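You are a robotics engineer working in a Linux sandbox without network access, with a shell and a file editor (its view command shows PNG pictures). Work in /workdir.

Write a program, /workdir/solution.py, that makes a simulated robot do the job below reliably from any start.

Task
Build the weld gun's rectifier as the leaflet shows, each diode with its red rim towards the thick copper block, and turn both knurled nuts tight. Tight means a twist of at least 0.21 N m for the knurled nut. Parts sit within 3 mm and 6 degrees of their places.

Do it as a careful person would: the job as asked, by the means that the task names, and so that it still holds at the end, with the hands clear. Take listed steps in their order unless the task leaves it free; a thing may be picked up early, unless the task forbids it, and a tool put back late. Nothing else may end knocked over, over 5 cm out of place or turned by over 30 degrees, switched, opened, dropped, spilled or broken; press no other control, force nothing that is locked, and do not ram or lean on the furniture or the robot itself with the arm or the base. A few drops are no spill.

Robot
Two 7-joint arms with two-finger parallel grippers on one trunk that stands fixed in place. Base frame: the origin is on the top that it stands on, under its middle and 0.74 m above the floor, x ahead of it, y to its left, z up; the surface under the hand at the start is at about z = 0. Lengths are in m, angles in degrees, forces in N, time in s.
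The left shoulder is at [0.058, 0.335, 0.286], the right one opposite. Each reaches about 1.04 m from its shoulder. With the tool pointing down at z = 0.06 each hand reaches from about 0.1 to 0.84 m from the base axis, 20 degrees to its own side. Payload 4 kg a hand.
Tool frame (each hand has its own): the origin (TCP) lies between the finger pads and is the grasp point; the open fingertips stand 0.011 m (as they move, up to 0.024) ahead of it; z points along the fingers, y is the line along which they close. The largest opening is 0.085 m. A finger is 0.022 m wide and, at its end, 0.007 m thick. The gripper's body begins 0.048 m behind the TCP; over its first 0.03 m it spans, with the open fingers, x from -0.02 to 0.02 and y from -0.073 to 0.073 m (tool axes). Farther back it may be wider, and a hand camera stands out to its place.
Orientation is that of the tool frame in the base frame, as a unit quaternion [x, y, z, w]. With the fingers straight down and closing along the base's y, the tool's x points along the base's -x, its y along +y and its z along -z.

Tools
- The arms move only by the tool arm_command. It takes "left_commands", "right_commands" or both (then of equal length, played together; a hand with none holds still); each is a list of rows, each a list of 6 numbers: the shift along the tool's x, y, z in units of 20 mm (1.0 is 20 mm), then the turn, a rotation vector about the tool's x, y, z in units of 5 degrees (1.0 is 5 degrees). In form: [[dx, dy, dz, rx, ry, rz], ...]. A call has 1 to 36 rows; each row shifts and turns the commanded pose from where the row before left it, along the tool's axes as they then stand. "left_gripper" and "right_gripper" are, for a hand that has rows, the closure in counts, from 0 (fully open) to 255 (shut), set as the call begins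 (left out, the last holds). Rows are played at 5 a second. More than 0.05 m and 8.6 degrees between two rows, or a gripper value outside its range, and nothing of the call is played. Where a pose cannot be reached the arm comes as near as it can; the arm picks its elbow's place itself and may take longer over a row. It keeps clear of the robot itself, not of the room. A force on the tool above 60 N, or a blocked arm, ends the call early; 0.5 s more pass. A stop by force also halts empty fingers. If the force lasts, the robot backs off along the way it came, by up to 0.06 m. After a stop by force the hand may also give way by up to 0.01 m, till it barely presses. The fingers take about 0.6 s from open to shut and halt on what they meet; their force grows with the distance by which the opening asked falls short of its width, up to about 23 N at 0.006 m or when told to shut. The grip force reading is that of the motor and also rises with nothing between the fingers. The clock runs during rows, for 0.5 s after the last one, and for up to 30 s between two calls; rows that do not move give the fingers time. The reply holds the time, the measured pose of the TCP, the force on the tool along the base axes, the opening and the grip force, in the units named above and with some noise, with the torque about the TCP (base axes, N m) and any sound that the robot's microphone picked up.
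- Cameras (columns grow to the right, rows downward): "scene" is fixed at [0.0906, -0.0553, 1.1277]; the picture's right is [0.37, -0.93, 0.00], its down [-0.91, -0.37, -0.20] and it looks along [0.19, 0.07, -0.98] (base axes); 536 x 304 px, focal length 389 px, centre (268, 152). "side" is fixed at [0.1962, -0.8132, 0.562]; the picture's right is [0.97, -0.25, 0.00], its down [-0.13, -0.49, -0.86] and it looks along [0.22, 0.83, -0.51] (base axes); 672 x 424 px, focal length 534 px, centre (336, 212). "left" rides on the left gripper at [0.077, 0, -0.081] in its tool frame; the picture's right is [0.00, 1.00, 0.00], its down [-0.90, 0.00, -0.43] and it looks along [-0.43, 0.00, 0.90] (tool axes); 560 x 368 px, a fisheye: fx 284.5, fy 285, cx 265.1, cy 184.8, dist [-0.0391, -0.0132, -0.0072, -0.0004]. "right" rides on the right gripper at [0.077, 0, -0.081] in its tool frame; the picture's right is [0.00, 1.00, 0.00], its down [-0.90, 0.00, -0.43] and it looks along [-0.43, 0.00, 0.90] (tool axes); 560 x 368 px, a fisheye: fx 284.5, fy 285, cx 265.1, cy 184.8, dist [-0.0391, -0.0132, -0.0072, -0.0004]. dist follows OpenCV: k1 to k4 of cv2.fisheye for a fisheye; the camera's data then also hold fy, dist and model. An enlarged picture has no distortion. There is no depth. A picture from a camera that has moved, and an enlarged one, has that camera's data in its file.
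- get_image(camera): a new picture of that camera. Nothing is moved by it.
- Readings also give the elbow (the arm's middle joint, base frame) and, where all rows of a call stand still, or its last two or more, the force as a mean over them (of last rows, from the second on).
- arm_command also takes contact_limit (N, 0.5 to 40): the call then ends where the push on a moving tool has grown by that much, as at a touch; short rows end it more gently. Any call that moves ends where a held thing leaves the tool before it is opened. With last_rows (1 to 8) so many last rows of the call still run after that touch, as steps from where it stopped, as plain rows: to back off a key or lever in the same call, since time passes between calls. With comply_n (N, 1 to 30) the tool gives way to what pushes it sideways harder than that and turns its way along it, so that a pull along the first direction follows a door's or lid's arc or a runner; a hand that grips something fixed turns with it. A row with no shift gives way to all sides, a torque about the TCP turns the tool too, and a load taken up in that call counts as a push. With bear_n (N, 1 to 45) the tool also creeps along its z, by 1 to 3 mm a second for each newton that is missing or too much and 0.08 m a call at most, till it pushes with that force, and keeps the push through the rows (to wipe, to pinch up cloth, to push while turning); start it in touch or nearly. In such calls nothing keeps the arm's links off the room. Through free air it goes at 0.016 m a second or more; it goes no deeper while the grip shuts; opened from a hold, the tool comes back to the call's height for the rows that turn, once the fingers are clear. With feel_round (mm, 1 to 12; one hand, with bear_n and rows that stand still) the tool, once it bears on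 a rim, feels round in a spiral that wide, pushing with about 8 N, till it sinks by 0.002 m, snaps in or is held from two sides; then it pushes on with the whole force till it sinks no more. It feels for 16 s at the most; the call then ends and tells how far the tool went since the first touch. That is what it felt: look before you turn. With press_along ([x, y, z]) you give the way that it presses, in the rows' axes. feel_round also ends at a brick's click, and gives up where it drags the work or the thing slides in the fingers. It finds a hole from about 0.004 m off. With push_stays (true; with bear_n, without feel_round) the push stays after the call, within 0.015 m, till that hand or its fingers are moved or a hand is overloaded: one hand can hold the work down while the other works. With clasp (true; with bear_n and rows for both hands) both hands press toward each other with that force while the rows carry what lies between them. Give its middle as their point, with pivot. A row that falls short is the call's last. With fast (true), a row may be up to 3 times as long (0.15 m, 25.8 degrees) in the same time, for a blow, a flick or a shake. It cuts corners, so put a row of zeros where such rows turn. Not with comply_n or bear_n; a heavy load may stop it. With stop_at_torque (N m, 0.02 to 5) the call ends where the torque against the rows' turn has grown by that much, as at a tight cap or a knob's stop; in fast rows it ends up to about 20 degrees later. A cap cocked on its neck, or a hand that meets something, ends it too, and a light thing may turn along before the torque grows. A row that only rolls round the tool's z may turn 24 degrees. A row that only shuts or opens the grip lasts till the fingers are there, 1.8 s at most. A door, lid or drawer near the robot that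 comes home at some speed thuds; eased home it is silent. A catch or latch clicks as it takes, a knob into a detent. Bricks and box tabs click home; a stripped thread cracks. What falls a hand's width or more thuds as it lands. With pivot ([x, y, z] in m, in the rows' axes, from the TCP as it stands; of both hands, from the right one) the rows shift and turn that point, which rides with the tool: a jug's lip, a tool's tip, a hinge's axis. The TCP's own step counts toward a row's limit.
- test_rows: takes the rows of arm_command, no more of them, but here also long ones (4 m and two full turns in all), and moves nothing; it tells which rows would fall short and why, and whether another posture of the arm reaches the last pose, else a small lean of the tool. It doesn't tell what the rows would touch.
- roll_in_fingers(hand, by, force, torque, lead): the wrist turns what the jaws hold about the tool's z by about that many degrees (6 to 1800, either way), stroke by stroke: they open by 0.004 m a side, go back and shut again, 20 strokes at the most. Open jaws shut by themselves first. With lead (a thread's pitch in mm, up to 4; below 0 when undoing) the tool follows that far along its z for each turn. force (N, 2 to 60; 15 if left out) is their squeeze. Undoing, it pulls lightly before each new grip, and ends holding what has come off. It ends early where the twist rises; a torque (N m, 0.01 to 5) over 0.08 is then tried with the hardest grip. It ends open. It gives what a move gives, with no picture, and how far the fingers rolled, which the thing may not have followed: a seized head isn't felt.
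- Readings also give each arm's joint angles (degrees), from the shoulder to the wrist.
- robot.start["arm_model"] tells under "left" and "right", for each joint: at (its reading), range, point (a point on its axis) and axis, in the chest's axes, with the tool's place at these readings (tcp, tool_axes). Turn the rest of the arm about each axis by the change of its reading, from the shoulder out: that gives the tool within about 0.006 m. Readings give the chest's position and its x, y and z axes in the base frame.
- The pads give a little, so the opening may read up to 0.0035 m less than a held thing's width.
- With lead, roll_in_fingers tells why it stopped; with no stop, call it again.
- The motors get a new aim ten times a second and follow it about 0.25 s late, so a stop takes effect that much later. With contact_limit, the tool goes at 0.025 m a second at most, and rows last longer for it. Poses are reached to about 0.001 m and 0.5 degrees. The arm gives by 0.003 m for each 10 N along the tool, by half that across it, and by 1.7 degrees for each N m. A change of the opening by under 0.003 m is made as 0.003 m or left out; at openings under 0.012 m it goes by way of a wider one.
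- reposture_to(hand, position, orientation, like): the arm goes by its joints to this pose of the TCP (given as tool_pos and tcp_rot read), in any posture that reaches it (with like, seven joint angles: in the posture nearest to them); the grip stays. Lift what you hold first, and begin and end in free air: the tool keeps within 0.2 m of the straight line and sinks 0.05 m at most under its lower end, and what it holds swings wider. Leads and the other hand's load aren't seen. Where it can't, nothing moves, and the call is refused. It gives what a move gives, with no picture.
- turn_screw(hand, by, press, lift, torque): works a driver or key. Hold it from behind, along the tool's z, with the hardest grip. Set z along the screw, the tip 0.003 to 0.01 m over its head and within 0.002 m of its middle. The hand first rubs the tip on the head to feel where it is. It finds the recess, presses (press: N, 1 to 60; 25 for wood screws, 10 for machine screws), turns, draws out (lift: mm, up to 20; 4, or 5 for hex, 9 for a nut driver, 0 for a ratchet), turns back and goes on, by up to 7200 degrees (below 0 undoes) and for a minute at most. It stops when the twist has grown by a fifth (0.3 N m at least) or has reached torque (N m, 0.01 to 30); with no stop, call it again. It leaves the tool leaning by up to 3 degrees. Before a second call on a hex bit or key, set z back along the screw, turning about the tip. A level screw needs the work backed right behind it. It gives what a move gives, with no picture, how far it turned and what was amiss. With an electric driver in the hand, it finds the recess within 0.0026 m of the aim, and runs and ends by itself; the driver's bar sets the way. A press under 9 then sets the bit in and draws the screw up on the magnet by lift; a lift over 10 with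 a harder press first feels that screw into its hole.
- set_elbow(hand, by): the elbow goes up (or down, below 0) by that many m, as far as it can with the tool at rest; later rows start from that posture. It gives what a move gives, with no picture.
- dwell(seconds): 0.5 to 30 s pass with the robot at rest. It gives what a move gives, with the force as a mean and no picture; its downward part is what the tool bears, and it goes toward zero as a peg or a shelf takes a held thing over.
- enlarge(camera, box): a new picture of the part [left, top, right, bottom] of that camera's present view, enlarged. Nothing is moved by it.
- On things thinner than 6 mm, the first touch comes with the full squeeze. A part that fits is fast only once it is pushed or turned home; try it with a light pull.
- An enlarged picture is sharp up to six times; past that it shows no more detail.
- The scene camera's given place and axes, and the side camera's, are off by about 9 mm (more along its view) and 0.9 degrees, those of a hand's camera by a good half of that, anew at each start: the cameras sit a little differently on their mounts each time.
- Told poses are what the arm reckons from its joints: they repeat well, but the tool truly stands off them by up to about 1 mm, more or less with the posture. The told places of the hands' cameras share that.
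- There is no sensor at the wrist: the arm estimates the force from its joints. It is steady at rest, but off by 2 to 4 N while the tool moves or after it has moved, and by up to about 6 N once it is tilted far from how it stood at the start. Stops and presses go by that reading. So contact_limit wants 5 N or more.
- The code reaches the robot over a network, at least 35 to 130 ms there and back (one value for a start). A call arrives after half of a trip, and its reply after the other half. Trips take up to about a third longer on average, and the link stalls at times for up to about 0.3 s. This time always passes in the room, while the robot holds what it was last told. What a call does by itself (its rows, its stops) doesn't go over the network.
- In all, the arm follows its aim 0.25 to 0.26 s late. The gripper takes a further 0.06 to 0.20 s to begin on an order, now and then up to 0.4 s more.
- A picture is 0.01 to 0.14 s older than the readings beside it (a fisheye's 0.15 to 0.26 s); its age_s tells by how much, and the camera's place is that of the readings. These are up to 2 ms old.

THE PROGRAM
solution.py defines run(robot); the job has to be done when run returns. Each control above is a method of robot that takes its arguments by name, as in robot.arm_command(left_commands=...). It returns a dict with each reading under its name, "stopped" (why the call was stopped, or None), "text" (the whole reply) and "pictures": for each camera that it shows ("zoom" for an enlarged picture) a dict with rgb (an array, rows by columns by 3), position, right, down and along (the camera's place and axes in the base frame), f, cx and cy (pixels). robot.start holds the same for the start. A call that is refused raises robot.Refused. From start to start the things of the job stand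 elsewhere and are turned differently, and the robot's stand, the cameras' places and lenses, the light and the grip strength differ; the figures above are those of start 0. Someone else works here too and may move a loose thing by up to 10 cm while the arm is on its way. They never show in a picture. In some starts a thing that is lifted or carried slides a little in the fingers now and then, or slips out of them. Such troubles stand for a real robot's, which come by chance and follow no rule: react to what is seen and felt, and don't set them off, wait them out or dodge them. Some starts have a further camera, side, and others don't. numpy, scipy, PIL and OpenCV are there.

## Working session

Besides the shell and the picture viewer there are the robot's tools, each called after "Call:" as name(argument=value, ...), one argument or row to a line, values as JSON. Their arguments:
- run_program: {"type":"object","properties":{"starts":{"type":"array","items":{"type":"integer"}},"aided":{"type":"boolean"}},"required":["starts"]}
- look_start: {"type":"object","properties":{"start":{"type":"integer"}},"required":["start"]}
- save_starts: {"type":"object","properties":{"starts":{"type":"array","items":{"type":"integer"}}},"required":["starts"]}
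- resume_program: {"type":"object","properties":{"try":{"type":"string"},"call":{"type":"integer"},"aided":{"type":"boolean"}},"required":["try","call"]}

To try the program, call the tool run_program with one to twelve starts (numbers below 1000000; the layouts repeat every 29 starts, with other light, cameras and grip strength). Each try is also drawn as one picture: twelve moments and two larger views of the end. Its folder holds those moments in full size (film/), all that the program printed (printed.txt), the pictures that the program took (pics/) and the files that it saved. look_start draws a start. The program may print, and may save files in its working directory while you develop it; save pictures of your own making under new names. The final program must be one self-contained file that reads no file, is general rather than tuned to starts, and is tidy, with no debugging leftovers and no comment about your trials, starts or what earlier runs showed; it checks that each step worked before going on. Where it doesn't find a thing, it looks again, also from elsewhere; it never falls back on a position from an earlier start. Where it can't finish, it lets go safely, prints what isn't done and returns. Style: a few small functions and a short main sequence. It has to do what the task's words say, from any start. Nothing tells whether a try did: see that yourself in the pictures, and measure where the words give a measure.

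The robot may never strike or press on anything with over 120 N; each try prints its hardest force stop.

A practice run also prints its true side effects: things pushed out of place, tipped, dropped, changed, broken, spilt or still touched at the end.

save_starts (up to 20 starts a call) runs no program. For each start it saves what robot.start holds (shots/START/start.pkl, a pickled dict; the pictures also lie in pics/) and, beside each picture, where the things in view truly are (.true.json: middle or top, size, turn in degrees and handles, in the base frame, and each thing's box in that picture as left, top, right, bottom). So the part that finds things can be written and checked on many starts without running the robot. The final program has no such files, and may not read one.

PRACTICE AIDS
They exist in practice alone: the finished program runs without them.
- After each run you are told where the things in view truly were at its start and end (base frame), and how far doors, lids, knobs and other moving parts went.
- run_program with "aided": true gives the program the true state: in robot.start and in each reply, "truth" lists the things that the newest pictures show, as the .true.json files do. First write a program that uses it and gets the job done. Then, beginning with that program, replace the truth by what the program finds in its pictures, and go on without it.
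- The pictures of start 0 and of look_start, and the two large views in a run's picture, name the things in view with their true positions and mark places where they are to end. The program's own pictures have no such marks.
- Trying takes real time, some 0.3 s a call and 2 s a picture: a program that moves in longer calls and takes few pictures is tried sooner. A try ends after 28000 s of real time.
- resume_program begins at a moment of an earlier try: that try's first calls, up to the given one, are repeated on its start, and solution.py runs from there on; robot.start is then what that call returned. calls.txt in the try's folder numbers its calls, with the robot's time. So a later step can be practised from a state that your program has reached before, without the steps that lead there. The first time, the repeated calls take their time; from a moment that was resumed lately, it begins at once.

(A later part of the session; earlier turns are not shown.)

```bash
cd /workdir && cat src/h_plan.py src/i_handle.py
```

```text
# ---------------------------------------------------------------- choosing a hand and a grasp

PAD = dots(range(-11, 12), [0], range(-30, 1))
LEAST_ROOM, AMPLE_ROOM = 1.5 * MM, 12 * MM
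LEANS = (0, 10, 20, 30, 47, 55, 66)
Pick = namedtuple('Pick', 'merit arm part pose grasp')


@contextmanager
def imagine(thing, **changes):
    """Lets plans be made as if the thing were changed in this way."""
    real = {name: getattr(thing, name) for name in changes}
    vars(thing).update(changes)
    try:
        yield
    finally:
        vars(thing).update(real)


def grasps(part, lean):
    """Tool frames in the part's own frame that put the middle of the pads on it, whichever side of it is up."""
    kind, grip = part.kind, np.multiply(part.kind.grip, MM)
    depth = min(grip[2] - kind.tips * MM, moved(part.pose, grip)[2] - 1.2 * MM)
    tilted = tool_frame([0, 0, 0], 0, lean)
    pad = moved(tilted @ shift(z=fingertips(kind.width * MM)), PAD)
    up = -depth - pad[:, 2].min()
    along = pad[pad[:, 2] + up < max(depth, 0) + 2 * MM, 0].mean()
    return [shift(*grip) @ turn(y=pitch) @ turn(z=yaw) @ shift(-along, 0, up) @ tilted
            for pitch in ((0, 90, -90, 180) if tilt_of(part.pose) > 45 else (0,)) for yaw in kind.yaws]


def alike(kind, pose):
    """The poses in which a part looks the same."""
    faces = [pose, pose @ kind.over] if TURNED_OVER.get(kind) is kind and tilt_of(pose) > 75 else [pose]
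    return [face @ turn(z=angle) for face in faces for angle in range(0, 360, kind.period or 15)]


def lift_of(cell, part):
    """How far the part has to rise to be free."""
    at_studs = part.kind is not BASE and gap(part.shape, part.pose, [(BASE.shape, cell.base.pose)]) < 4 * MM
    return OVER_STUDS - part.shape.lowest(part.pose) if at_studs else part.kind.lift


def merit(arm, part, tools):
    """The room that the opened hand has in these poses, less a little for a far-turned wrist; -1 out of reach."""
    if part.kind is NUT and tools[0][2, 3] > NUT_SEAT:
        tools = tools + [tools[0] @ turn(z=stroke) for stroke in (30, 60, 90)]
    if not all(reaches(arm.side, tool) and not arm.shuns(tool) for tool in tools):
        return -1.0
    room, obstacles = AMPLE_ROOM, arm.cell.obstacles(part) + parked_body(arm.other.side)
    for tool in [*tools, overhead(arm.side, tools[0], HEADROOM + 0.03)]:
        room = -1.0 if tool is None or room < 0 else min(room, clearance(arm.side, tool, part.kind.gape, obstacles))
    return room * (1 - abs(posture(arm.side, tools[0])[5]) / 600 - abs(tools[0][2, 1]) / 2)


def best_pick(arm, part, grasp):
    """Of the poses in which the part looks the same, the one for which this grasp works best."""
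    def rate(tool):
        return merit(arm, part, [tool, raised(tool, lift), tool @ shift(z=-0.08)])
    lift = lift_of(arm.cell, part)
    return max((Pick(rate(pose @ grasp), arm, part, pose, grasp) for pose in alike(part.kind, part.pose)), key=first)


def best_place(arm, part, grasp, place):
    """The same for putting it down: the merit and the pose."""
    def rate(tool):
        return merit(arm, part, [raised(tool, 4 * MM), raised(tool, lift), tool @ shift(z=-0.08)])
    lift = OVER_STUDS - place[2, 3] if place[2, 3] else 0.03
    return max(((rate(pose @ grasp), pose) for pose in alike(part.kind, place)), key=first)


def choose_pick(cell, parts, usable, then):
    """The least leaning way to take one of the parts with a usable grasp, for which then(pick) tells a merit too."""
    for lean in LEANS:
        picks = [best_pick(arm, part, grasp) for part in parts for arm in cell.arms
                 for side in {lean, -lean} for grasp in grasps(part, side) if usable(part, grasp)]
        rated = [(pick.merit + after - 2 * MM * is_parked(pick.arm), pick) for pick in picks
                 if pick.merit > LEAST_ROOM and (after := then(pick)) > LEAST_ROOM]
        if rated:
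            return max(rated, key=first)[1]
    return None


def base_is_served(cell):
    """Whether for each step one hand has room at the tie plate, pointing straight down."""
    def serves(arm, part):
        return any(best_place(arm, part, grasp, part.pose)[0] > LEAST_ROOM for grasp in grasps(part, 0))

    with imagine(cell, parts=[cell.base]):
        return all(any(serves(arm, Part(step.kind, cell.place_of(step))) for arm in cell.arms) for step in STEPS)


def direct_pick(cell, parts):
    """A pick that takes one of the parts straight to its place."""
    kind, place = cell.step.kind, cell.place_of(cell.step)
    return choose_pick(cell, parts, lambda part, grasp: part.kind is kind and abs(lean_of(grasp)) < kind.lean,
                       lambda pick: best_place(pick.arm, pick.part, pick.grasp, place)[0])


def free_spots(cell, part):
    """Places on the bench with room for the part, from the middle between the arms outwards."""
    spots = [shift(*p) for p in dots(range(200, 621, 40), range(-280, 281, 40), [0])]
    obstacles = cell.obstacles(part)
    for spot in sorted(spots, key=lambda spot: 3 * apart(spot, MIDDLE) + 2 * apart(spot, part.pose)):
        for yaw in range(0, max(part.kind.period, 1), 45):
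            if gap(part.shape, spot @ turn(z=yaw), obstacles) > 0.025:
                yield spot @ turn(z=yaw)


def attitude(part, grasp, wanted, pitch):
    """The part's frame when it stands tipped by that much from lying as the wanted kind, if the hand can lean so."""
    for side in (1, -1):
        edge = shift(side * part.shape.corners[:, 0].max() * (pitch < 90))
        frame = edge @ turn(y=side * pitch) @ inverse(edge) @ (np.eye(4) if part.kind is wanted else wanted.over)
        if -51 < lean_of(frame @ grasp) < 70:
            return raised(frame, -part.shape.lowest(frame))
    return None


def resting_place(arm, part, grasp, pitch):
    """On a free spot from which it can go on: the part's frame as it is set down, and the part as it comes to rest."""
    cell, wanted = arm.cell, arm.cell.step.kind
    frame = attitude(part, grasp, wanted, pitch)
    for spot in islice(free_spots(cell, part), 0 if frame is None else 90):
        room, spot = best_place(arm, part, frame @ grasp, spot)
        rest = Part(wanted, spot) if pitch < 90 else Part(part.kind, spot @ frame)
        if room > AMPLE_ROOM / 2 and gap(rest.shape, rest.pose, cell.obstacles(part)) > (0.02 if pitch < 90 else 0.04):
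            with imagine(part, kind=rest.kind, pose=rest.pose):
                if pitch == 180 or direct_pick(cell, [part]):
                    return spot @ frame, rest
    return None


def relay_pick(cell, parts):
    """A pick that brings one of the parts nearer, or the right way up, by way of a spot on the bench."""
    wanted = cell.step.kind
    for pitch in wanted.pitches:
        if pick := choose_pick(cell, parts, lambda part, grasp: attitude(part, grasp, wanted, pitch) is not None,
                               lambda p: AMPLE_ROOM * bool(resting_place(p.arm, p.part, p.grasp, pitch))):
            return pick
    return None


def rough_picks(cell, part):
    """Ways to take a long part that are good enough to slide it: off its middle, and askew."""
    kinds, width = [part.kind], part.kind.width - 2 * part.kind.grip[1]
    if part.kind.period and part.kind is not BASE:
        kinds = [replace(part.kind, width=width, grip=(x, 0, part.kind.grip[2]), yaws=(skew, 180 + skew),
                         spare=14 + 0.7 * abs(skew))
                 for skew in (0, 15, -15, 30, -30) for x in (0, 30, -30, 47, -47)]
    for kind in kinds:
        handle = Part(kind, part.pose) if kind is not part.kind else part
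        picks = [best_pick(arm, handle, grasp) for lean in (0, 15, 30, 45, 55, -15, -30) for arm in cell.arms
                 for grasp in grasps(handle, lean)]
        yield from (pick for pick in picks if pick.merit > 2 * LEAST_ROOM)


def plan_slide(cell, part, suits):
    """A rough pick and the hand's way along the bench that brings the part to where suits() holds."""
    picks, obstacles = list(islice(rough_picks(cell, part), 12)), cell.obstacles(part)
    least = min(gap(part.shape, part.pose, obstacles), 8 * MM) - MM
    moves = product(np.arange(0.04, 0.22, 0.03), range(0, 360, 30), (0, 25, -25, 50, -50))
    for distance, direction, yaw in sorted(moves, key=lambda move: move[0] + abs(move[2]) * MM):
        goal = shift(*moved(turn(z=direction), [distance, 0, 0])) @ part.pose @ turn(z=yaw)
        way = line(part.pose, goal, 0.01)
        if (apart(goal, MIDDLE) > max(0.25, apart(part.pose, MIDDLE)) or gap(part.shape, goal, obstacles) < 0.015
                or any(gap(part.shape, pose, obstacles) < least for pose in way)):
            continue
        for pick in picks:
            tools = [raised(pose @ inverse(part.pose) @ pick.pose @ pick.grasp, 3 * MM) for pose in way]
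            if all(reaches(pick.arm.side, tool) for tool in tools) and all(
                    clearance(pick.arm.side, tool, pick.part.kind.gape, obstacles) > LEAST_ROOM for tool in tools):
                with imagine(part, pose=goal):
                    if suits():
                        return pick, tools
                break
    raise Trouble(f'the {part.kind.name} cannot be brought within reach')




# ---------------------------------------------------------------- picking up and putting down

def lose(cell, part):
    """Notes that the part is no longer where it was thought to be."""
    cell.parts.remove(part)
    cell.lost_at = part.pose
    for arm in cell.arms:
        if arm.load is part:
            arm.load, cell.lost_at = None, arm.tool @ arm.hold


def check_hold(arm):
    """Measures how the load sits in the fingers."""
    part = arm.load
    if not arm.gripping:
        raise Trouble(f'the {part.kind.name} is not in the fingers')
    part.pose = arm.tool @ arm.hold
    pose, score, _ = examine(arm, part, 6 * MM, IN_HAND)
    if score < 0.5:
        pose, score, _ = examine(arm, part, 15 * MM, IN_HAND, pitches=range(-42, 43, 12))
    if score < 0.35:
        raise Trouble(f'the {part.kind.name} has shifted in the fingers')
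    arm.hold = inverse(arm.tool) @ pose


def grip(arm, part, grasp):
    """Feels its way from just above onto the part and shuts the fingers; around a thin part they skim the bench."""
    kind, goal = part.kind, part.pose @ grasp
    arm.settle(goal @ shift(z=-0.025), within=0.6 * MM)
    arm.feel(goal, 3 * MM)
    if np.linalg.norm((arm.tool - goal)[:3, 3]) > 2.5 * MM:
        raise Trouble(f'something is in the way of the {kind.name}')
    if kind.tips < 0 and moved(part.pose, np.multiply(kind.grip, MM))[2] < 5 * MM:
        touched = arm.feel(raised(goal, -0.01))
        log(' touch', touched, arm.tool, arm.read('wrist_force'))
        arm.slide(arm.tool @ shift(z=0.8 * (fingertips(arm.opening) - fingertips(kind.width * MM))))
    arm.jaws(0)
    hold = inverse(arm.tool) @ part.pose
    arm.load, arm.hold = part, shift(y=inverse(grasp)[1, 3] - hold[1, 3]) @ hold
    log(' grip', arm.side[0], kind.name, arm.opening * 1000, arm.tool, arm.read('wrist_force'))
    if not arm.gripping:
        raise Trouble(f'the fingers did not close on the {kind.name}')


def take(pick):
    """Goes to the part, looking at it on the way in, and grips it."""
    _, arm, part, part.pose, grasp = pick
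    approach = part.pose @ grasp @ shift(z=-0.08)
    arm.jaws(part.kind.gape)
    travel(arm, approach)
    try:
        for span in (15 * MM, 4 * MM):
            if not locate(arm, part, span):
                lose(arm.cell, part)
                raise Trouble(f'the {part.kind.name} is not where it was')
            arm.slide(part.pose @ grasp @ shift(z=-0.04), 0.01)
        grip(arm, part, grasp)
    except Trouble:
        arm.shun(approach)
        raise


def pick_up(pick):
    arm, lift = pick.arm, lift_of(pick.arm.cell, pick.part)
    take(pick)
    if arm.slide(raised(arm.tool, lift), 0.008):
        raise Trouble(f'the {pick.part.kind.name} did not come up')
    check_hold(arm)


def lower(arm, pose):
    """Lowers the load, the last millimetres slowly, till it touches."""
    tool = pose @ inverse(arm.hold)
    if arm.tool[2, 3] - tool[2, 3] < 8 * MM or not arm.feel(raised(tool, 5 * MM), 4 * MM):
        arm.feel(raised(tool, -4 * MM))
    log(' low', arm.side[0], arm.tool @ arm.hold, arm.read('wrist_force'))


def let_go(arm):
    """Opens the fingers and draws the hand back."""
    part, arm.load = arm.load, None
    part.pose = arm.tool @ arm.hold
    arm.jaws(part.kind.gape)
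    arm.slide(arm.tool @ shift(z=-0.06), 0.012)


def put_aside(arm):
    """Puts the load down on a free spot, turned as far towards the way it is wanted as the hand can lean."""
    part = arm.load
    for pitch in part.kind.pitches:
        if found := resting_place(arm, part, inverse(arm.hold), pitch):
            pose, rest = found
            log('ASIDE', pitch, rest.pose, pose @ inverse(arm.hold))
            travel(arm, raised(pose, CARRY_HEIGHTS[0]) @ inverse(arm.hold))
            lower(arm, pose)
            if not arm.gripping:
                raise Trouble(f'the {part.kind.name} is not in the fingers')
            let_go(arm)
            part.kind, part.fallen = rest.kind, True
            part.lay(rest.pose)
            return
    raise Trouble(f'there is no room to put the {part.kind.name} down')


def slide_part(cell, part, suits):
    """Slides a part along the bench to where suits() holds; there it has to be looked for anew."""
    pick, tools = plan_slide(cell, part, suits)
    arm, kind = pick.arm, part.kind
    log('SLIDE', kind.name, arm.side, pick.pose @ pick.grasp, tools[-1], pick.part.kind.grip, pick.part.kind.yaws)
    part.kind = pick.part.kind
    try:
        take(pick._replace(part=part))
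        arm.follow(line(arm.tool, raised(arm.tool, 3 * MM)) + tools[1:], contact_limit=20)
        arm.feel(raised(arm.tool, -3 * MM))
        let_go(arm)
    finally:
        part.kind = kind
    lose(cell, part)


# ---------------------------------------------------------------- building the stack

NEAR = (1.5, 1.5, 1, 0, 0, 0.5)
SEARCH = np.array([(0, 0), (0, 0), (2, 0), (-2, 0), (0, 2), (0, -2), (3, 3), (-3, -3), (3, -3), (-3, 3)]) * 0.4 * MM
ON_A_PIN = (DIODE, TURNED_DIODE, PUCK, SPRING)


def line_up(arm, step):
    """Brings the load just above its guide. Returns its place, in the tie plate's frame."""
    def above(height):
        return raised(base.pose @ place, height - place[2, 3]) @ inverse(arm.hold)

    cell, base = arm.cell, arm.cell.base
    place = inverse(base.pose) @ best_place(arm, arm.load, inverse(arm.hold), cell.place_of(step))[1]
    travel(arm, above(OVER_STUDS))
    check_hold(arm)
    if not locate(arm, base, 12 * MM):
        raise Trouble('the tie plate is not where it was')
    if step.kind in ON_A_PIN:
        locate(arm, cell.stack[-1], 2 * MM, NEAR)
        place[:2, 3] = (inverse(base.pose) @ cell.stack[-1].pose)[:2, 3]
    arm.settle(above(OVER_STUDS), within=0.7 * MM)
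    if arm.feel(above(step.gate + 5 * MM), 3 * MM):
        raise Trouble(f'the {step.kind.name} caught on a stud')
    return place


def sink(arm, pose, depth):
    """Lowers the load into its guide, and on for as long as it is in. Returns whether it got to its place."""
    arm.feel(raised(pose, depth - 6 * MM if depth > 0.01 else -4 * MM) @ inverse(arm.hold))
    for _ in range(5):
        check_hold(arm)
        off = inverse(pose) @ arm.tool @ arm.hold
        level = tilt_of(off) < (7 if arm.load.kind in (SLEEVE, *ON_A_PIN) else 3.5)
        log(' seat', arm.load.kind.name, level, off[2, 3] * 1000, arm.tool @ arm.hold, arm.read('wrist_force'))
        if level and -3 * MM < off[2, 3] < min(0.55 * depth, 6 * MM):
            return True
        if off[2, 3] + STUD_X * MM * abs(off[2, 0]) > depth - 3.5 * MM:
            break
        lower(arm, pose)
    return False


def seat(arm, step):
    """Lowers the load over its guide; where it catches, it lifts it and tries close by."""
    base, place = arm.cell.base, line_up(arm, step)
    depth = step.gate - place[2, 3]
    for dx, dy in SEARCH:
        check_hold(arm)
        if step.gate == SLEEVE_TOP * MM:
            locate_studs(arm)
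        else:
            locate(arm, base, 2 * MM, NEAR)
        pose = base.pose @ place @ shift(dx, dy)
        arm.settle(raised(pose, depth + 4 * MM) @ inverse(arm.hold))
        if sink(arm, pose, depth):
            return
        arm.slide(raised(arm.tool, step.gate + 6 * MM - (arm.tool @ arm.hold)[2, 3]), 6 * MM)
    raise Trouble(f'the {step.kind.name} does not go down to its place')


def is_in_place(cell, step, pose):
    """Whether a part in this pose fills the step. A nut may be anywhere on its thread."""
    off, period = inverse(cell.place_of(step)) @ pose, step.kind.period
    if step.kind is NUT:
        off[2, 3] -= np.clip(off[2, 3], NUT_SEAT - 2 * MM - step.place[2, 3], 0)
    askew = abs((yaw_of(off) + period / 2) % period - period / 2) if period else 0
    return np.linalg.norm(off[:3, 3]) < 3 * MM and max(tilt_of(off), askew) < (10 if step.kind is NUT else 4)


def sits(arm, part, step):
    """Looks whether the part lies at the step's place."""
    pose, score, _ = examine(arm, part, 3 * MM, (2, 2, 3 if part.kind is NUT else 1, 1.5, 1.5, 2))
    part.pose = levelled(pose, pose[2, 3] if part.kind is NUT else step.place[2, 3])
    return score > 0.4 and is_in_place(arm.cell, step, pose)


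def turn_nut(arm):
    """Turns the nut between the fingers, a quarter turn at a time. Returns whether it got tight."""
    way = (arm.tool @ arm.hold)[2, 3] - NUT_SEAT
    start = raised(arm.tool, 3 * MM - way)
    for twist_asked in np.repeat(TWISTS, (6 + int(max(way, 0) / MM / PITCH * 4), 2, 4)):
        stopped = arm.cell.call('roll_in_fingers', hand=arm.side, by=90, torque=float(twist_asked), lead=PITCH)
        log('ROLL', twist_asked, stopped, arm.cell.readings.get('fingers rolled'), arm.tool, arm.opening * 1000, arm.read('joint angles').round().astype(int))
        if 'torque' in str(stopped):
            return True
        arm.follow(sweep(arm, arm.tool, start) + [start])
    return False


def leave(arm, step):
    """Lets the load go at its place and looks whether it sits."""
    part = arm.load
    let_go(arm)
    arm.slide(raised(arm.tool, max(0.0, 0.15 - arm.tool[2, 3])))
    part.pose = levelled(part.pose, NUT_SEAT if part.kind is NUT else step.place[2, 3])
    if not sits(arm, part, step):
        lose(arm.cell, part)
        raise Trouble(f'the {part.kind.name} does not sit in its place')
    part.step = step


def deliver(arm):
    """Builds the load in if it is held well for that, else puts it down for a better grip."""
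    cell, part, grasp = arm.cell, arm.load, inverse(arm.hold)
    step, leeway = cell.step, 3 if part.kind is NUT else 12
    if (cell.in_doubt or part.kind is not step.kind or abs(lean_of(grasp)) > part.kind.lean + leeway
            or best_place(arm, part, grasp, cell.place_of(step))[0] < LEAST_ROOM):
        put_aside(arm)
        return
    seat(arm, step)
    if part.kind is NUT:
        turn_nut(arm)
    leave(arm, step)


def tighten(cell, nut):
    """Tries a nut once more, now that both are on, and looks whether it is down on the yoke."""
    pick = choose_pick(cell, [nut], lambda _, grasp: abs(lean_of(grasp)) < NUT.lean, lambda _: AMPLE_ROOM)
    if pick is None:
        cell.shunned = []
        raise Trouble('a nut cannot be reached')
    take(pick)
    turned = turn_nut(pick.arm)
    leave(pick.arm, nut.step)
    nut.tight = turned and nut.pose[2, 3] < NUT_SEAT + 2.5 * MM


def fetch(cell):
    """Picks up a part for the step, a fallen one first, or else makes that possible."""
    parts = [part for part in cell.parts if part.counts_as(cell.step.kind) and not part.step]
    parts = [part for part in parts if part.fallen] or parts
    if not parts:
        raise Trouble(f'the {cell.step.kind.name} was not found')
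    if not cell.stack and not base_is_served(cell):
        slide_part(cell, cell.base, lambda: base_is_served(cell))
    elif pick := direct_pick(cell, parts) or relay_pick(cell, parts):
        log('PICK', pick.part.kind.name, pick.arm.side, pick.pose @ pick.grasp, 'lean %.0f' % lean_of(pick.grasp), pick.merit)
        pick_up(pick)
    elif cell.shunned:
        cell.shunned = []
    else:
        slide_part(cell, parts[0], lambda: relay_pick(cell, parts[:1]))


# ---------------------------------------------------------------- after a mishap

def get_clear(arm):
    """Notes a lost load, and takes the hand out of the way."""
    if arm.load and not arm.gripping:
        gape = arm.load.kind.gape
        lose(arm.cell, arm.load)
        arm.jaws(gape)
    if arm.load:
        arm.load.pose = arm.tool @ arm.hold
        arm.slide(raised(arm.tool, max(0.0, lift_of(arm.cell, arm.load))), 0.008)
    elif arm.tool[2, 3] < 0.15:
        arm.slide(arm.tool @ shift(z=-0.04), 0.012)
        arm.slide(raised(arm.tool, max(0.0, 0.15 - arm.tool[2, 3])))


def view_base(cell):
    """Measures the tie plate from above. Returns the arm that did."""
    for arm in by_nearness(cell, cell.base.pose):
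        for view in views_of(arm, raised(cell.base.pose, 0.07)[:3, 3]):
            with suppress(Trouble):
                travel(arm, view)
                if locate(arm, cell.base, 12 * MM) or locate(arm, cell.base, 110 * MM):
                    return arm
    raise Trouble('the tie plate is not where it was')


def check_stack(cell):
    """A part may have fallen into its place, or have knocked the topmost one off its pin."""
    arm, step = view_base(cell), cell.step
    for part in cell.parts:
        if step and not part.step and part.kind is step.kind and is_in_place(cell, step, part.pose):
            part.step, part.pose = step, levelled(part.pose, part.pose[2, 3])
    for top in cell.stack[-1:]:
        covered = any(gap(top.shape, raised(top.pose, up), [(part.shape, part.pose)]) < 0
                      for part in cell.parts if not part.step and part.kind is not BASE for up in (0.01, 0.03, 0.05, 0.07))
        if top.kind in ON_A_PIN and not covered and not sits(arm, top, top.step):
            lose(cell, top)
            raise Trouble(f'the {top.kind.name} has left its place')
    cell.in_doubt = False


# ---------------------------------------------------------------- the job

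PATIENCE, TIME_LIMIT = 30, 6000


def prepare(cell):
    for arm in cell.arms:
        arm.slide(overhead(arm.side, arm.tool, 0.36))
    find_leaflet(cell)
    for arm in cell.arms[::-1]:
        calibrate(arm)
    cell.parts, cell.stands = [], []
    survey(cell)


def advance(cell):
    """Does the next thing that the job needs."""
    holder = next((arm for arm in cell.arms if arm.load), None)
    if holder:
        deliver(holder)
        return
    survey(cell, [BASE])
    if missing(cell, [BASE]):
        raise Trouble('the tie plate was not found')
    if cell.step and missing(cell, [cell.step.kind]):
        search(cell, cell.step.kind)
    if cell.in_doubt:
        check_stack(cell)
    if cell.step:
        fetch(cell)
    else:
        tighten(cell, next(nut for nut in cell.stack[-2:] if not nut.tight))


def progress(cell):
    return len(cell.stack) + sum(part.tight for part in cell.parts)


def reach_stage(cell, stage):
    """Works on, getting over mishaps, until the job has come that far."""
    cell.shunned, reason = [], 'the work makes no headway'
    for _ in range(PATIENCE):
        if progress(cell) >= stage:
            return
        if cell.readings['t'] > TIME_LIMIT:
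            break
        try:
            advance(cell)
        except Trouble as trouble:
            log('TROUBLE', trouble)
            cell.in_doubt, reason = True, trouble
            for arm in cell.arms:
                get_clear(arm)
    raise Trouble(reason)


def withdraw(cell):
    """Puts down what is still held and takes both hands away."""
    for arm in cell.arms:
        with suppress(Trouble):
            if arm.load and arm.gripping:
                put_aside(arm)
        with suppress(Trouble):
            if arm.load:
                arm.feel(raised(arm.tool, -arm.tool[2, 3]), 4 * MM)
                let_go(arm)
            park(arm)


def run(robot):
    cell = Cell(robot)
    try:
        prepare(cell)
        for stage in range(1, len(STEPS) + NUT.count + 1):
            reach_stage(cell, stage)
    except Trouble as trouble:
        left = [step.kind.name for step in STEPS if all(part.step is not step for part in cell.parts)]
        print(f'Not done: {", ".join([*left, "tightening both nuts"])}; {trouble}.')
    withdraw(cell)
```

```bash
cd /workdir && cat src/f_find.py src/g_fallen.py
```

```text
# ---------------------------------------------------------------- finding things

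# Where the left hand looks over the bench from (x, y, z, yaw, lean); the right one's are mirrored.
LOOKOUTS = [(0.36, 0.2, 0.46, 0, 20), (0.56, 0.2, 0.48, 0, 42), (0.42, 0.36, 0.42, -40, 5), (0.3, 0.02, 0.42, -70, 15),
            (0.4, 0.3, 0.42, 50, 15), (0.66, 0.0, 0.4, -20, 35)]
ON_BENCH = (3, 3, 0.3, 0, 0, 3)
IN_HAND = (3, 1, 1.5, 0.7, 2, 1)
ASKEW = (2, 2, 2, 1.9, 1.9, 1.9)
ANYHOW = (6, 6, 8, 2, 2, 3)


def lookout(arm, x, y, z, yaw, lean):
    side = np.sign(arm.shoulder[1])
    return tool_frame([x, side * y, z], side * yaw, lean)


def look_out(arm, place):
    travel(arm, lookout(arm, *place))
    return arm.snapshot()


def find_leaflet(cell):
    """Notes the leaflet and the partition behind it as things to keep clear of."""
    pictures = []
    for lookouts in (LOOKOUTS[:2], LOOKOUTS[2:4]):
        pictures += [look_out(arm, place) for arm in cell.arms for place in lookouts]
        pose, _ = scan(pictures, leaflet_marks(30), flat(0.6, 0), 0.45, np.arange(-120, 121, 8), 37)
        pose, score = scan(pictures, leaflet_marks(8), pose, 0.05, np.arange(-10, 11), 25)
        log('leaflet', pose, score)
        if score > 0.06:
            wall = flat(*moved(pose, [0.1, 0, 0])[:2], 90 * round(yaw_of(pose) / 90))
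            cell.fixed += [(LEAFLET, pose @ LEAFLET_UPRIGHT), (WALL, wall)]
            return
    raise Trouble('the leaflet was not found')


def candidates(picture, kind, z):
    """Rough poses at which a coarse picture may show a part of that kind, the likeliest first."""
    colour, points, _ = kind.marks[0]
    x, y = np.mgrid[-0.12:1.2:4 * MM, -0.75:0.75:4 * MM]
    grid = np.stack([x, y, np.full_like(x, z + points[:, 2].mean())], -1)
    size = max(np.linalg.norm(points[:, :2], axis=1).mean() * 0.6, 5 * MM)
    amount = cv2.GaussianBlur(picture.likeness(colour, grid)[0].astype(np.float32), (0, 0), size / (4 * MM))
    peaks = grid[(amount > 0.15) & (amount == cv2.dilate(amount, np.ones((7, 7))))]
    around = [('bench', ring(2 * kind.shape.radius / MM + 30, 0), True)]
    turns = np.arange(0, max(kind.period, 1), 9)
    found = [scan([picture], kind.marks[:3], flat(*peak[:2], z=z), 10 * MM + size / 2, turns)
             for peak in peaks if resemblance([picture], around, shift(*peak)) > 0.3]
    return [pose for pose, score in sorted(found, key=lambda f: -f[1]) if score > 0.2][:kind.count + 3]


def marks_in_view(picture, part, riders, screens):
    """The part's marks that nothing covers. It also goes by the marks of what is stacked on it."""
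    marks = list(part.kind.marks)
    for other in riders:
        colour, points, has = other.kind.marks[0]
        marks.append((colour, moved(inverse(part.pose) @ other.pose, points), has))
    covered = [hidden(picture, moved(part.pose, points), screens) for _, points, _ in marks]
    return [(colour, points[~gone], has) for (colour, points, has), gone in zip(marks, covered) if (~gone).sum() > 3]


def nudged(pose, slack):
    """Poses around this one, along the axes in which it is unsure."""
    steps = np.diag([2.5 * MM] * 3 + [4.0] * 3)[np.array(slack) >= 2]
    return [pose @ twist(sign * step) for step in steps for sign in (1, -1)] or [pose]


def close_up(arm, points, margin, parts):
    """An enlarged picture in which these parts are sought. The other parts and the hands may hide them."""
    loads = [(arm.load.shape, arm.tool @ arm.hold)] if arm.load not in (None, *parts) else []
    hands = [hand_of(arm), hand_of(arm.other), *loads]
    picture = arm.zoom(points, margin).blank([] if arm.load in parts else hands)
    picture.screens = arm.cell.things(*parts) + hands
    return picture


def examine(arm, part, span, slack, pitches=()):
    """Takes an enlarged picture and fits the part within span of its pose. Returns the pose, a score, the picture."""
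    cell, held = arm.cell, part is arm.load
    whole = [part, *cell.stack] if part.kind is BASE else [part]
    shape = joined(*[(piece.shape, inverse(part.pose) @ piece.pose) for piece in whole])
    picture = close_up(arm, moved(part.pose, shape.corners), span + 8 * MM, whole)
    marks = marks_in_view(picture, part, whole[1:], cell.things(part) + cell.fixed[:4] + [hand_of(arm)] * held)
    credit = 1.0 if held or whole[1:] else 0.0 if part not in cell.parts else 1.0 if part.askew else 0.6
    slack = np.multiply(slack, [1, 1, 1, 1, 1, part.kind.period > 0])

    def fit_from(start):
        fit, edges = refine([picture], shape, start, slack)
        return edges * max(credit, resemblance([picture], marks, fit)[0]) ** 0.5, fit

    pose, grip = part.pose, shift(*np.multiply(part.kind.grip, MM))
    for reach in (span, 3 * MM) if span > 5 * MM else (span,):
        turns = np.linspace(-1, 1, 9) * min(1000 * reach, 24) if part.kind.period else [0]
        pose, _ = scan([picture], marks, pose, reach, turns, int(np.clip(reach / (1.5 * MM), 11, 51)))
    starts = [part.pose, pose] + [part.pose @ grip @ turn(y=pitch) @ inverse(grip) for pitch in pitches]
    score, pose = max(map(fit_from, starts), key=first)
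    while score < 0.8 and (best := max(map(fit_from, nudged(pose, slack)), key=first))[0] > score + 0.06:
        score, pose = best
    score *= held or not part.fallen or face_fits([picture], part.kind, pose)
    log('  see', arm.side[0], part.kind.name, pose, 'd', six_of(inverse(part.pose) @ pose), 'score %.2f' % score, picture=picture, shape=shape, fit=pose)
    return pose, score, picture


def overlaps(part, others):
    return any(gap(part.shape, part.pose, [(other.shape, other.pose)]) < -2 * MM for other in others)


def missing(cell, kinds):
    return [kind for kind in kinds if sum(part.counts_as(kind) for part in cell.parts) < kind.count]


def spot_parts(arm, picture, kinds, slack=ON_BENCH):
    """Checks each likely place in the picture with an enlarged one, and notes the parts that are there."""
    cell = arm.cell
    picture.blank(cell.fixed[:-1])
    for kind in missing(cell, kinds):
        height, stand = STANDS.get(kind, (0, None))
        for pose in candidates(picture, kind, height * MM):
            part = Part(kind, pose)
            if kind in missing(cell, kinds) and not overlaps(part, cell.parts):
                pose, score, _ = examine(arm, part, 8 * MM, slack)
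                part.pose = levelled(pose, height * MM)
                if score > 0.45 and not overlaps(part, cell.parts):
                    cell.parts.append(part)
                    cell.stands += [(stand, raised(part.pose, -height * MM))] if stand else []


def survey(cell, kinds=KINDS):
    """Looks over the bench from one place after another until all parts of these kinds are known."""
    for lookouts in (LOOKOUTS[:2], LOOKOUTS[2:]):
        for arm in sorted(cell.arms, key=lambda a: a.tool[2, 3]):
            for place in lookouts:
                if missing(cell, kinds):
                    with suppress(Trouble):
                        spot_parts(arm, look_out(arm, place), kinds)


def move_part(cell, part, pose):
    """Notes the part's new pose; the stack goes with the tie plate."""
    for rider in cell.stack if part.kind is BASE else ():
        rider.pose = pose @ inverse(part.pose) @ rider.pose
    part.pose = pose


def locate(arm, part, span, slack=ON_BENCH):
    """Measures where a known part is now. Returns whether it was seen."""
    pose, score, picture = examine(arm, part, span, ASKEW if part.askew else slack)
    if score < (0.3 if apart(pose, part.pose) < 2 * MM else 0.4):
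        return False
    if part.askew:
        part.pose = part.shape.grounded(pose)
    else:
        move_part(arm.cell, part, levelled(pose, part.pose[2, 3]))
    if part.kind is BASE and arm.cell.stack:
        picture.screens += [(rider.shape, rider.pose) for rider in arm.cell.stack]
        pose, _ = refine([picture], part.shape, pose, (0.6, 0.6, 0, 0, 0, 0.4), searches=(1.0, 0.6, 0.4))
        part.pose = levelled(pose, 0)
    return True


def locate_studs(arm):
    """Measures the tie plate by the tips of its studs, where they stand out of the load's holes."""
    base = arm.cell.base
    tips = moved(base.pose, TIP_PLACES)
    picture = close_up(arm, tips, 17 * MM, [base])
    eye = picture.frame[:3, 3]
    rays = np.array([clearest(picture, STUD_TIP, tip, 3.5 * MM) for tip in tips]) - eye
    a, b = eye + rays * 2 * STUD_X * MM / np.linalg.norm(rays[1] - rays[0])
    log('  see', arm.side[0], 'tie plate', flat(*(a + b)[:2] / 2, bearing(b - a), a[2] - tips[0, 2]), 'tips d', six_of(inverse(base.pose) @ flat(*(a + b)[:2] / 2, bearing(b - a))), 'score 1.00', picture=picture, shape=STUD_TIP, fit=shift(*a))
    if abs(a[2] - tips[0, 2]) < 3.5 * MM:
        move_part(arm.cell, base, flat(*(a + b)[:2] / 2, bearing(b - a)))


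# ---------------------------------------------------------------- where the cameras really sit

def calibration_views(arm, part):
    """Poses that roll round one line of sight to the part, far and near, and two beside it; if there is room."""
    middle, obstacles = part.pose[:3, 3], arm.cell.obstacles()
    for lean in (0, 15, -15, 30, -30):
        sight = tool_frame(middle, bearing(middle - arm.shoulder), lean) @ shift(z=-0.001 * abs(lean))
        views = [sight @ shift(y=side, z=-back) @ turn(z=roll) for side, back, roll in (
            (0, .26, 0), (0, .26, 120), (0, .135, 120), (0, .135, 0), (0, .135, -120), (0, .26, -120),
            (.06, .2, 0), (-.06, .2, 0))]
        if all(reaches(arm.side, v) and clearance(arm.side, v, OPEN, obstacles) > 0.025 for v in views):
            return views
    return []


def fit_mount(arm, part, sightings):
    """Sets the mount error and the part's pose with which the sightings agree best. Returns what is left, in mm."""
    points = part.shape.probes[::len(part.shape.probes) // 24]

    def misses(x):
        mount, errors = twist(x[:6] * [MM, MM, MM, 1, 1, 1]), []
        for picture, seen in sightings:
            pose = part.pose @ flat(x[6] * MM, x[7] * MM, x[8])
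            pose = pose if part.kind.period else pose @ turn(z=yaw_of(seen) - yaw_of(pose))
            pixels = picture.project(moved(pose, points), picture.told @ mount) - picture.project(moved(seen, points))
            errors.append(pixels.ravel() / picture.scale(seen) / MM)
        return np.concatenate(errors + [x[:6] / [4, 4, 7, 0.6, 0.6, 0.6]])

    fit = least_squares(misses, np.zeros(9))
    arm.mount = twist(fit.x[:6] * [MM, MM, MM, 1, 1, 1])
    part.pose = part.pose @ flat(fit.x[6] * MM, fit.x[7] * MM, fit.x[8])
    log('  mount', fit.x[:6], np.std(fit.fun[:-6]))
    return np.std(fit.fun[:-6])


def calibrate_on(arm, part):
    views, sightings, arm.mount = calibration_views(arm, part), [], np.eye(4)
    for view in views:
        travel(arm, view)
        pose, score, picture = examine(arm, part, 24 * MM if len(sightings) < 3 else 8 * MM, ANYHOW)
        if score < 0.45:
            return False
        sightings.append((picture, pose))
        spread = fit_mount(arm, part, sightings)
    return bool(views) and spread < 0.8


def calibrate(arm):
    """Looks at one part from all sides to learn how the hand's camera sits on its mount."""
    cell = arm.cell
    for place in LOOKOUTS:
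        with suppress(Trouble):
            if not cell.parts:
                spot_parts(arm, look_out(arm, place), KINDS[:-2], ANYHOW)
            parts = [part for part in cell.parts if part.kind is not BASE]
            parts.sort(key=lambda part: (not part.kind.period, apart(part.pose, shift(*arm.shoulder + [0.35, 0, 0]))))
            if any(calibrate_on(arm, part) for part in parts):
                return
        cell.parts, cell.stands, arm.mount = [], [], np.eye(4)
    raise Trouble(f'the {arm.side} camera could not be calibrated')


# ---------------------------------------------------------------- finding a part that may lie in any way

CHANCE = np.random.default_rng(0)


def views_of(arm, point):
    """Up to three poses from which the camera sees a point from different sides."""
    obstacles, options = arm.cell.obstacles() + parked_body(arm.other.side), []
    for lean, back, roll in product((0, 20, -20, 40), (0.17, 0.26), range(-150, 151, 30)):
        view = tool_frame(point, bearing(point - arm.shoulder), lean) @ turn(z=roll) @ shift(0.3 * back, 0, -back)
        if reaches(arm.side, view) and view[2, 3] > 0.16:
            sight = unit((view @ arm.camera)[:3, 3] - point)
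            options.append((abs(lean) / 100 + back + abs(roll) / 1000 - sight[2], sight, view))
    chosen = []
    while options and len(chosen) < 3:
        options.sort(key=lambda o: min([np.linalg.norm(o[1] - c[1]) for c in chosen] + [1]) - o[0])
        option = options.pop()
        if clearance(arm.side, option[2], OPEN, obstacles) > 0.02:
            chosen.append(option)
    return sorted((view for _, _, view in chosen), key=lambda view: posture(arm.side, view)[5])


def outshines(picture):
    """How much brighter each pixel is than what lies around it, from 0 to 1; glare on the bench is not."""
    grey = picture.smooth.mean(-1)
    around = cv2.medianBlur(grey.astype(np.uint8), min(len(grey) // 4 * 2 + 1, 251))
    return np.clip(10 * np.log((grey + 8) / (around + 8.0)) - 0.6, 0, 1)


def colour_map(cell, picture, kind):
    """How well each pixel fits the part's colours; half as well where a known part of that colour explains it."""
    colours, tone = {colour for colour, _, has in kind.marks if has}, tones(picture.smooth) - picture.bench
    alike = np.max([alikeness(tone, colour) * (outshines(picture) if colour == 'pale' else 1) for colour in colours], 0)
    known = [(part.shape, part.pose) for part in cell.parts if any(mark[0] in colours for mark in part.kind.marks[:3])]
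    return (alike * picture.open * (1 - 0.5 * picture.covered_by(known + cell.fixed[4:5]))).astype(np.float32)


def overlap(picture, image, points):
    """For each set of points, how well the area that they span and the patch of colour cover each other."""
    pixels = picture.project(points)
    off = pixels - pixels.mean(1, keepdims=True)
    area = np.sqrt(np.linalg.det(off.transpose(0, 2, 1) @ off).clip(0))
    distance = np.linalg.norm(points.mean(1) - picture.frame[:3, 3], axis=1)
    return sample(image, pixels).mean(1) ** 1.5 * np.sqrt(area) * distance / picture.focal[0]


def climb(pictures, maps, points, poses, sizes):
    """Moves each pose about at random, keeping the steps that lay its points better on the colours."""
    scores = np.full(len(poses), -np.inf)
    for size in sizes:
        steps = CHANCE.normal(size=(len(poses), 6)) * size * (CHANCE.random((len(poses), 6)) < 0.5)
        tried = poses.copy()
        tried[:, :3, 3] += steps[:, :3]
        tried[:, :3, :3] = Rotation.from_rotvec(steps[:, 3:] / points.std(0).max()).as_matrix() @ poses[:, :3, :3]
        world = points @ tried[:, :3, :3].transpose(0, 2, 1) + tried[:, None, :3, 3]
        rated = np.mean([overlap(picture, image, world) for picture, image in zip(pictures, maps)], 0)
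        rated *= 1 + 30 * world[..., 2].min(1).clip(max=0)
        poses, scores = np.where((rated > scores)[:, None, None], tried, poses), np.maximum(rated, scores)
    return poses[np.argsort(-scores)]


def skin(shape):
    """Seventy points just inside the shape's outer edges."""
    inner = (shape.points - 1.5 * MM * unit(shape.face_a + shape.face_b))[shape.face_a[:, 2] != -shape.face_b[:, 2]]
    return CHANCE.permutation(inner)[:70]


def colour_fits(pictures, maps, kind, point):
    """Poses near the point in which the part would cover its own colours in all pictures, each also turned about."""
    shape, distinct = kind.shape, []
    inner = skin(shape) - shape.middle
    poses = np.array([flat(*CHANCE.normal(point[:2], 0.025), CHANCE.uniform(0, 360), CHANCE.choice([8 * MM, z]))
                      @ turn(*CHANCE.normal(size=3) * CHANCE.choice([3, 60])) for z in np.linspace(0, 0.11, 600)])
    poses = climb(pictures, maps, inner, poses, np.geomspace(12 * MM, 2 * MM, 120))
    for pose in climb(pictures, maps, inner, poses[:100], np.geomspace(4 * MM, 0.4 * MM, 200)):
        if all(shape.distance(moved(inverse(other) @ pose, inner) + shape.middle).max() > 4 * MM for other in distinct):
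            distinct.append(pose)
    centred = [pose @ shift(*-shape.middle[:2]) for pose in distinct[:8]]
    centred += [levelled(pose, shape.middle[2]) for pose in centred[:3]]
    return [pose @ shift(z=-shape.middle[2]) @ face @ turn(z=yaw)
            for pose in centred for face in (np.eye(4), kind.over) for yaw in kind.yaws]


def stack_poses(cell):
    """Poses that the next part may have on the stack: in its place, further down its thread, or caught on its guide."""
    place, gate = cell.place_of(cell.step), cell.step.gate
    return [levelled(place, z) @ turn(y=pitch) for z, pitch in (
        (place[2, 3], 0), (place[2, 3] - 6 * MM, 0), (gate, 0), (gate - 11 * MM, 17), (gate - 11 * MM, -17))]


def colour_share(picture, image, points):
    """How well the colours fit at those of the points that the picture should show."""
    pixels = picture.project(points)
    seen = picture.holds(pixels) & ~hidden(picture, points, picture.screens)
    return (sample(image, pixels[None])[0] * seen).sum() / max(seen.sum(), len(points) / 4)


def fit_anyhow(cell, pictures, kind, point):
    """The score and the pose of the best fit of a part near the point."""
    def fit_from(start):
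        pose, edges = refine(pictures, shape, start, (4, 4, 4, 6, 6, 6 * (kind.period > 0)), (4, 2.5, 1.5, 1, 0.6, 0.4))
        taken = any(part.shape.distance(moved(inverse(part.pose) @ pose, np.multiply(kind.grip, MM))) < -1.5 * MM
                    for part in cell.parts if part.kind is not BASE)
        possible = not taken and shape.lowest(pose) > -4 * MM and face_fits(pictures, kind, pose)
        share = np.median([colour_share(*shown, moved(pose, skin(shape))) for shown in zip(pictures, maps)])
        return edges * min(share / 0.65, 1) * possible, pose

    shape, maps = kind.shape, [colour_map(cell, picture, kind) for picture in pictures]
    return max(map(fit_from, stack_poses(cell) + colour_fits(pictures, maps, kind, point)), key=first)


def inspect(arm, kind, point):
    """Looks at a point from several sides, and notes the part if it is there."""
    cell, pictures, point = arm.cell, [], np.array(point)
    size = kind.shape.radius + 0.035
    for view in views_of(arm, point):
        with suppress(Trouble):
            travel(arm, view)
            pictures.append(close_up(arm, point + dots((-1, 1), (-1, 1), [0]) * size / MM, 0.01, []))
    score, pose = fit_anyhow(cell, pictures, kind, point) if len(pictures) > 1 else (0, None)
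    log(' INSPECT', kind.name, point * 1000, score, pose, inspected=(pictures, kind, point, pose))
    if score > 0.45:
        cell.parts.append(Part(kind, pose, fallen=True))
        cell.parts[-1].lay(pose)
    return score > 0.45


def patches(cell, picture, kind):
    """Points on the bench at which a picture shows the part's colours and no known part, the likeliest first."""
    x, y = np.mgrid[-0.06:1.05:4 * MM, -0.7:0.7:4 * MM]
    grid = np.stack([x, y, np.full_like(x, 0.01)], -1)
    pixels = picture.project(grid)
    amount = sample((colour_map(cell, picture, kind) > 0.55).astype(np.float32), pixels) * picture.holds(pixels)
    blur = np.sqrt(np.ptp(kind.shape.corners, axis=0)[1:].prod()) / (8 * MM)
    amount = cv2.GaussianBlur(amount, (0, 0), blur) - cv2.GaussianBlur(amount, (0, 0), 3 * blur + 4)
    peaks = (amount > 0.08) & (amount == cv2.dilate(amount, np.ones((15, 15))))
    worth = amount[peaks] - 2 * np.linalg.norm(grid[peaks][:, :2] - cell.lost_at[:2, 3], axis=1)
    return grid[peaks][np.argsort(-worth)]


def by_nearness(cell, pose):
    """The arms, the one at work first unless the place is far from it."""
    return sorted(cell.arms, key=lambda arm: apart(pose, shift(*arm.shoulder)) + 0.3 * is_parked(arm))


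def search(cell, kind):
    """Looks for a part around the place where something was lost, and then all over the bench."""
    arms, tried = by_nearness(cell, cell.lost_at), []
    if apart(cell.lost_at, cell.base.pose) < 0.06 and inspect(arms[0], kind, [*cell.lost_at[:2, 3], 0.05]):
        return
    near = views_of(arms[0], raised(levelled(cell.lost_at, 0), 0.12)[:3, 3])[1:2]
    for arm, view in [(arms[0], view) for view in near] + [(a, lookout(a, *out)) for out in LOOKOUTS for a in arms]:
        with suppress(Trouble):
            travel(arm, view)
            for point in patches(cell, arm.snapshot().blank(cell.fixed[:4]), kind)[:3]:
                if all(np.linalg.norm(point - other) > 0.03 for other in tried):
                    tried.append(point)
                    if inspect(by_nearness(cell, shift(*point))[0], kind, point):
                        return
```

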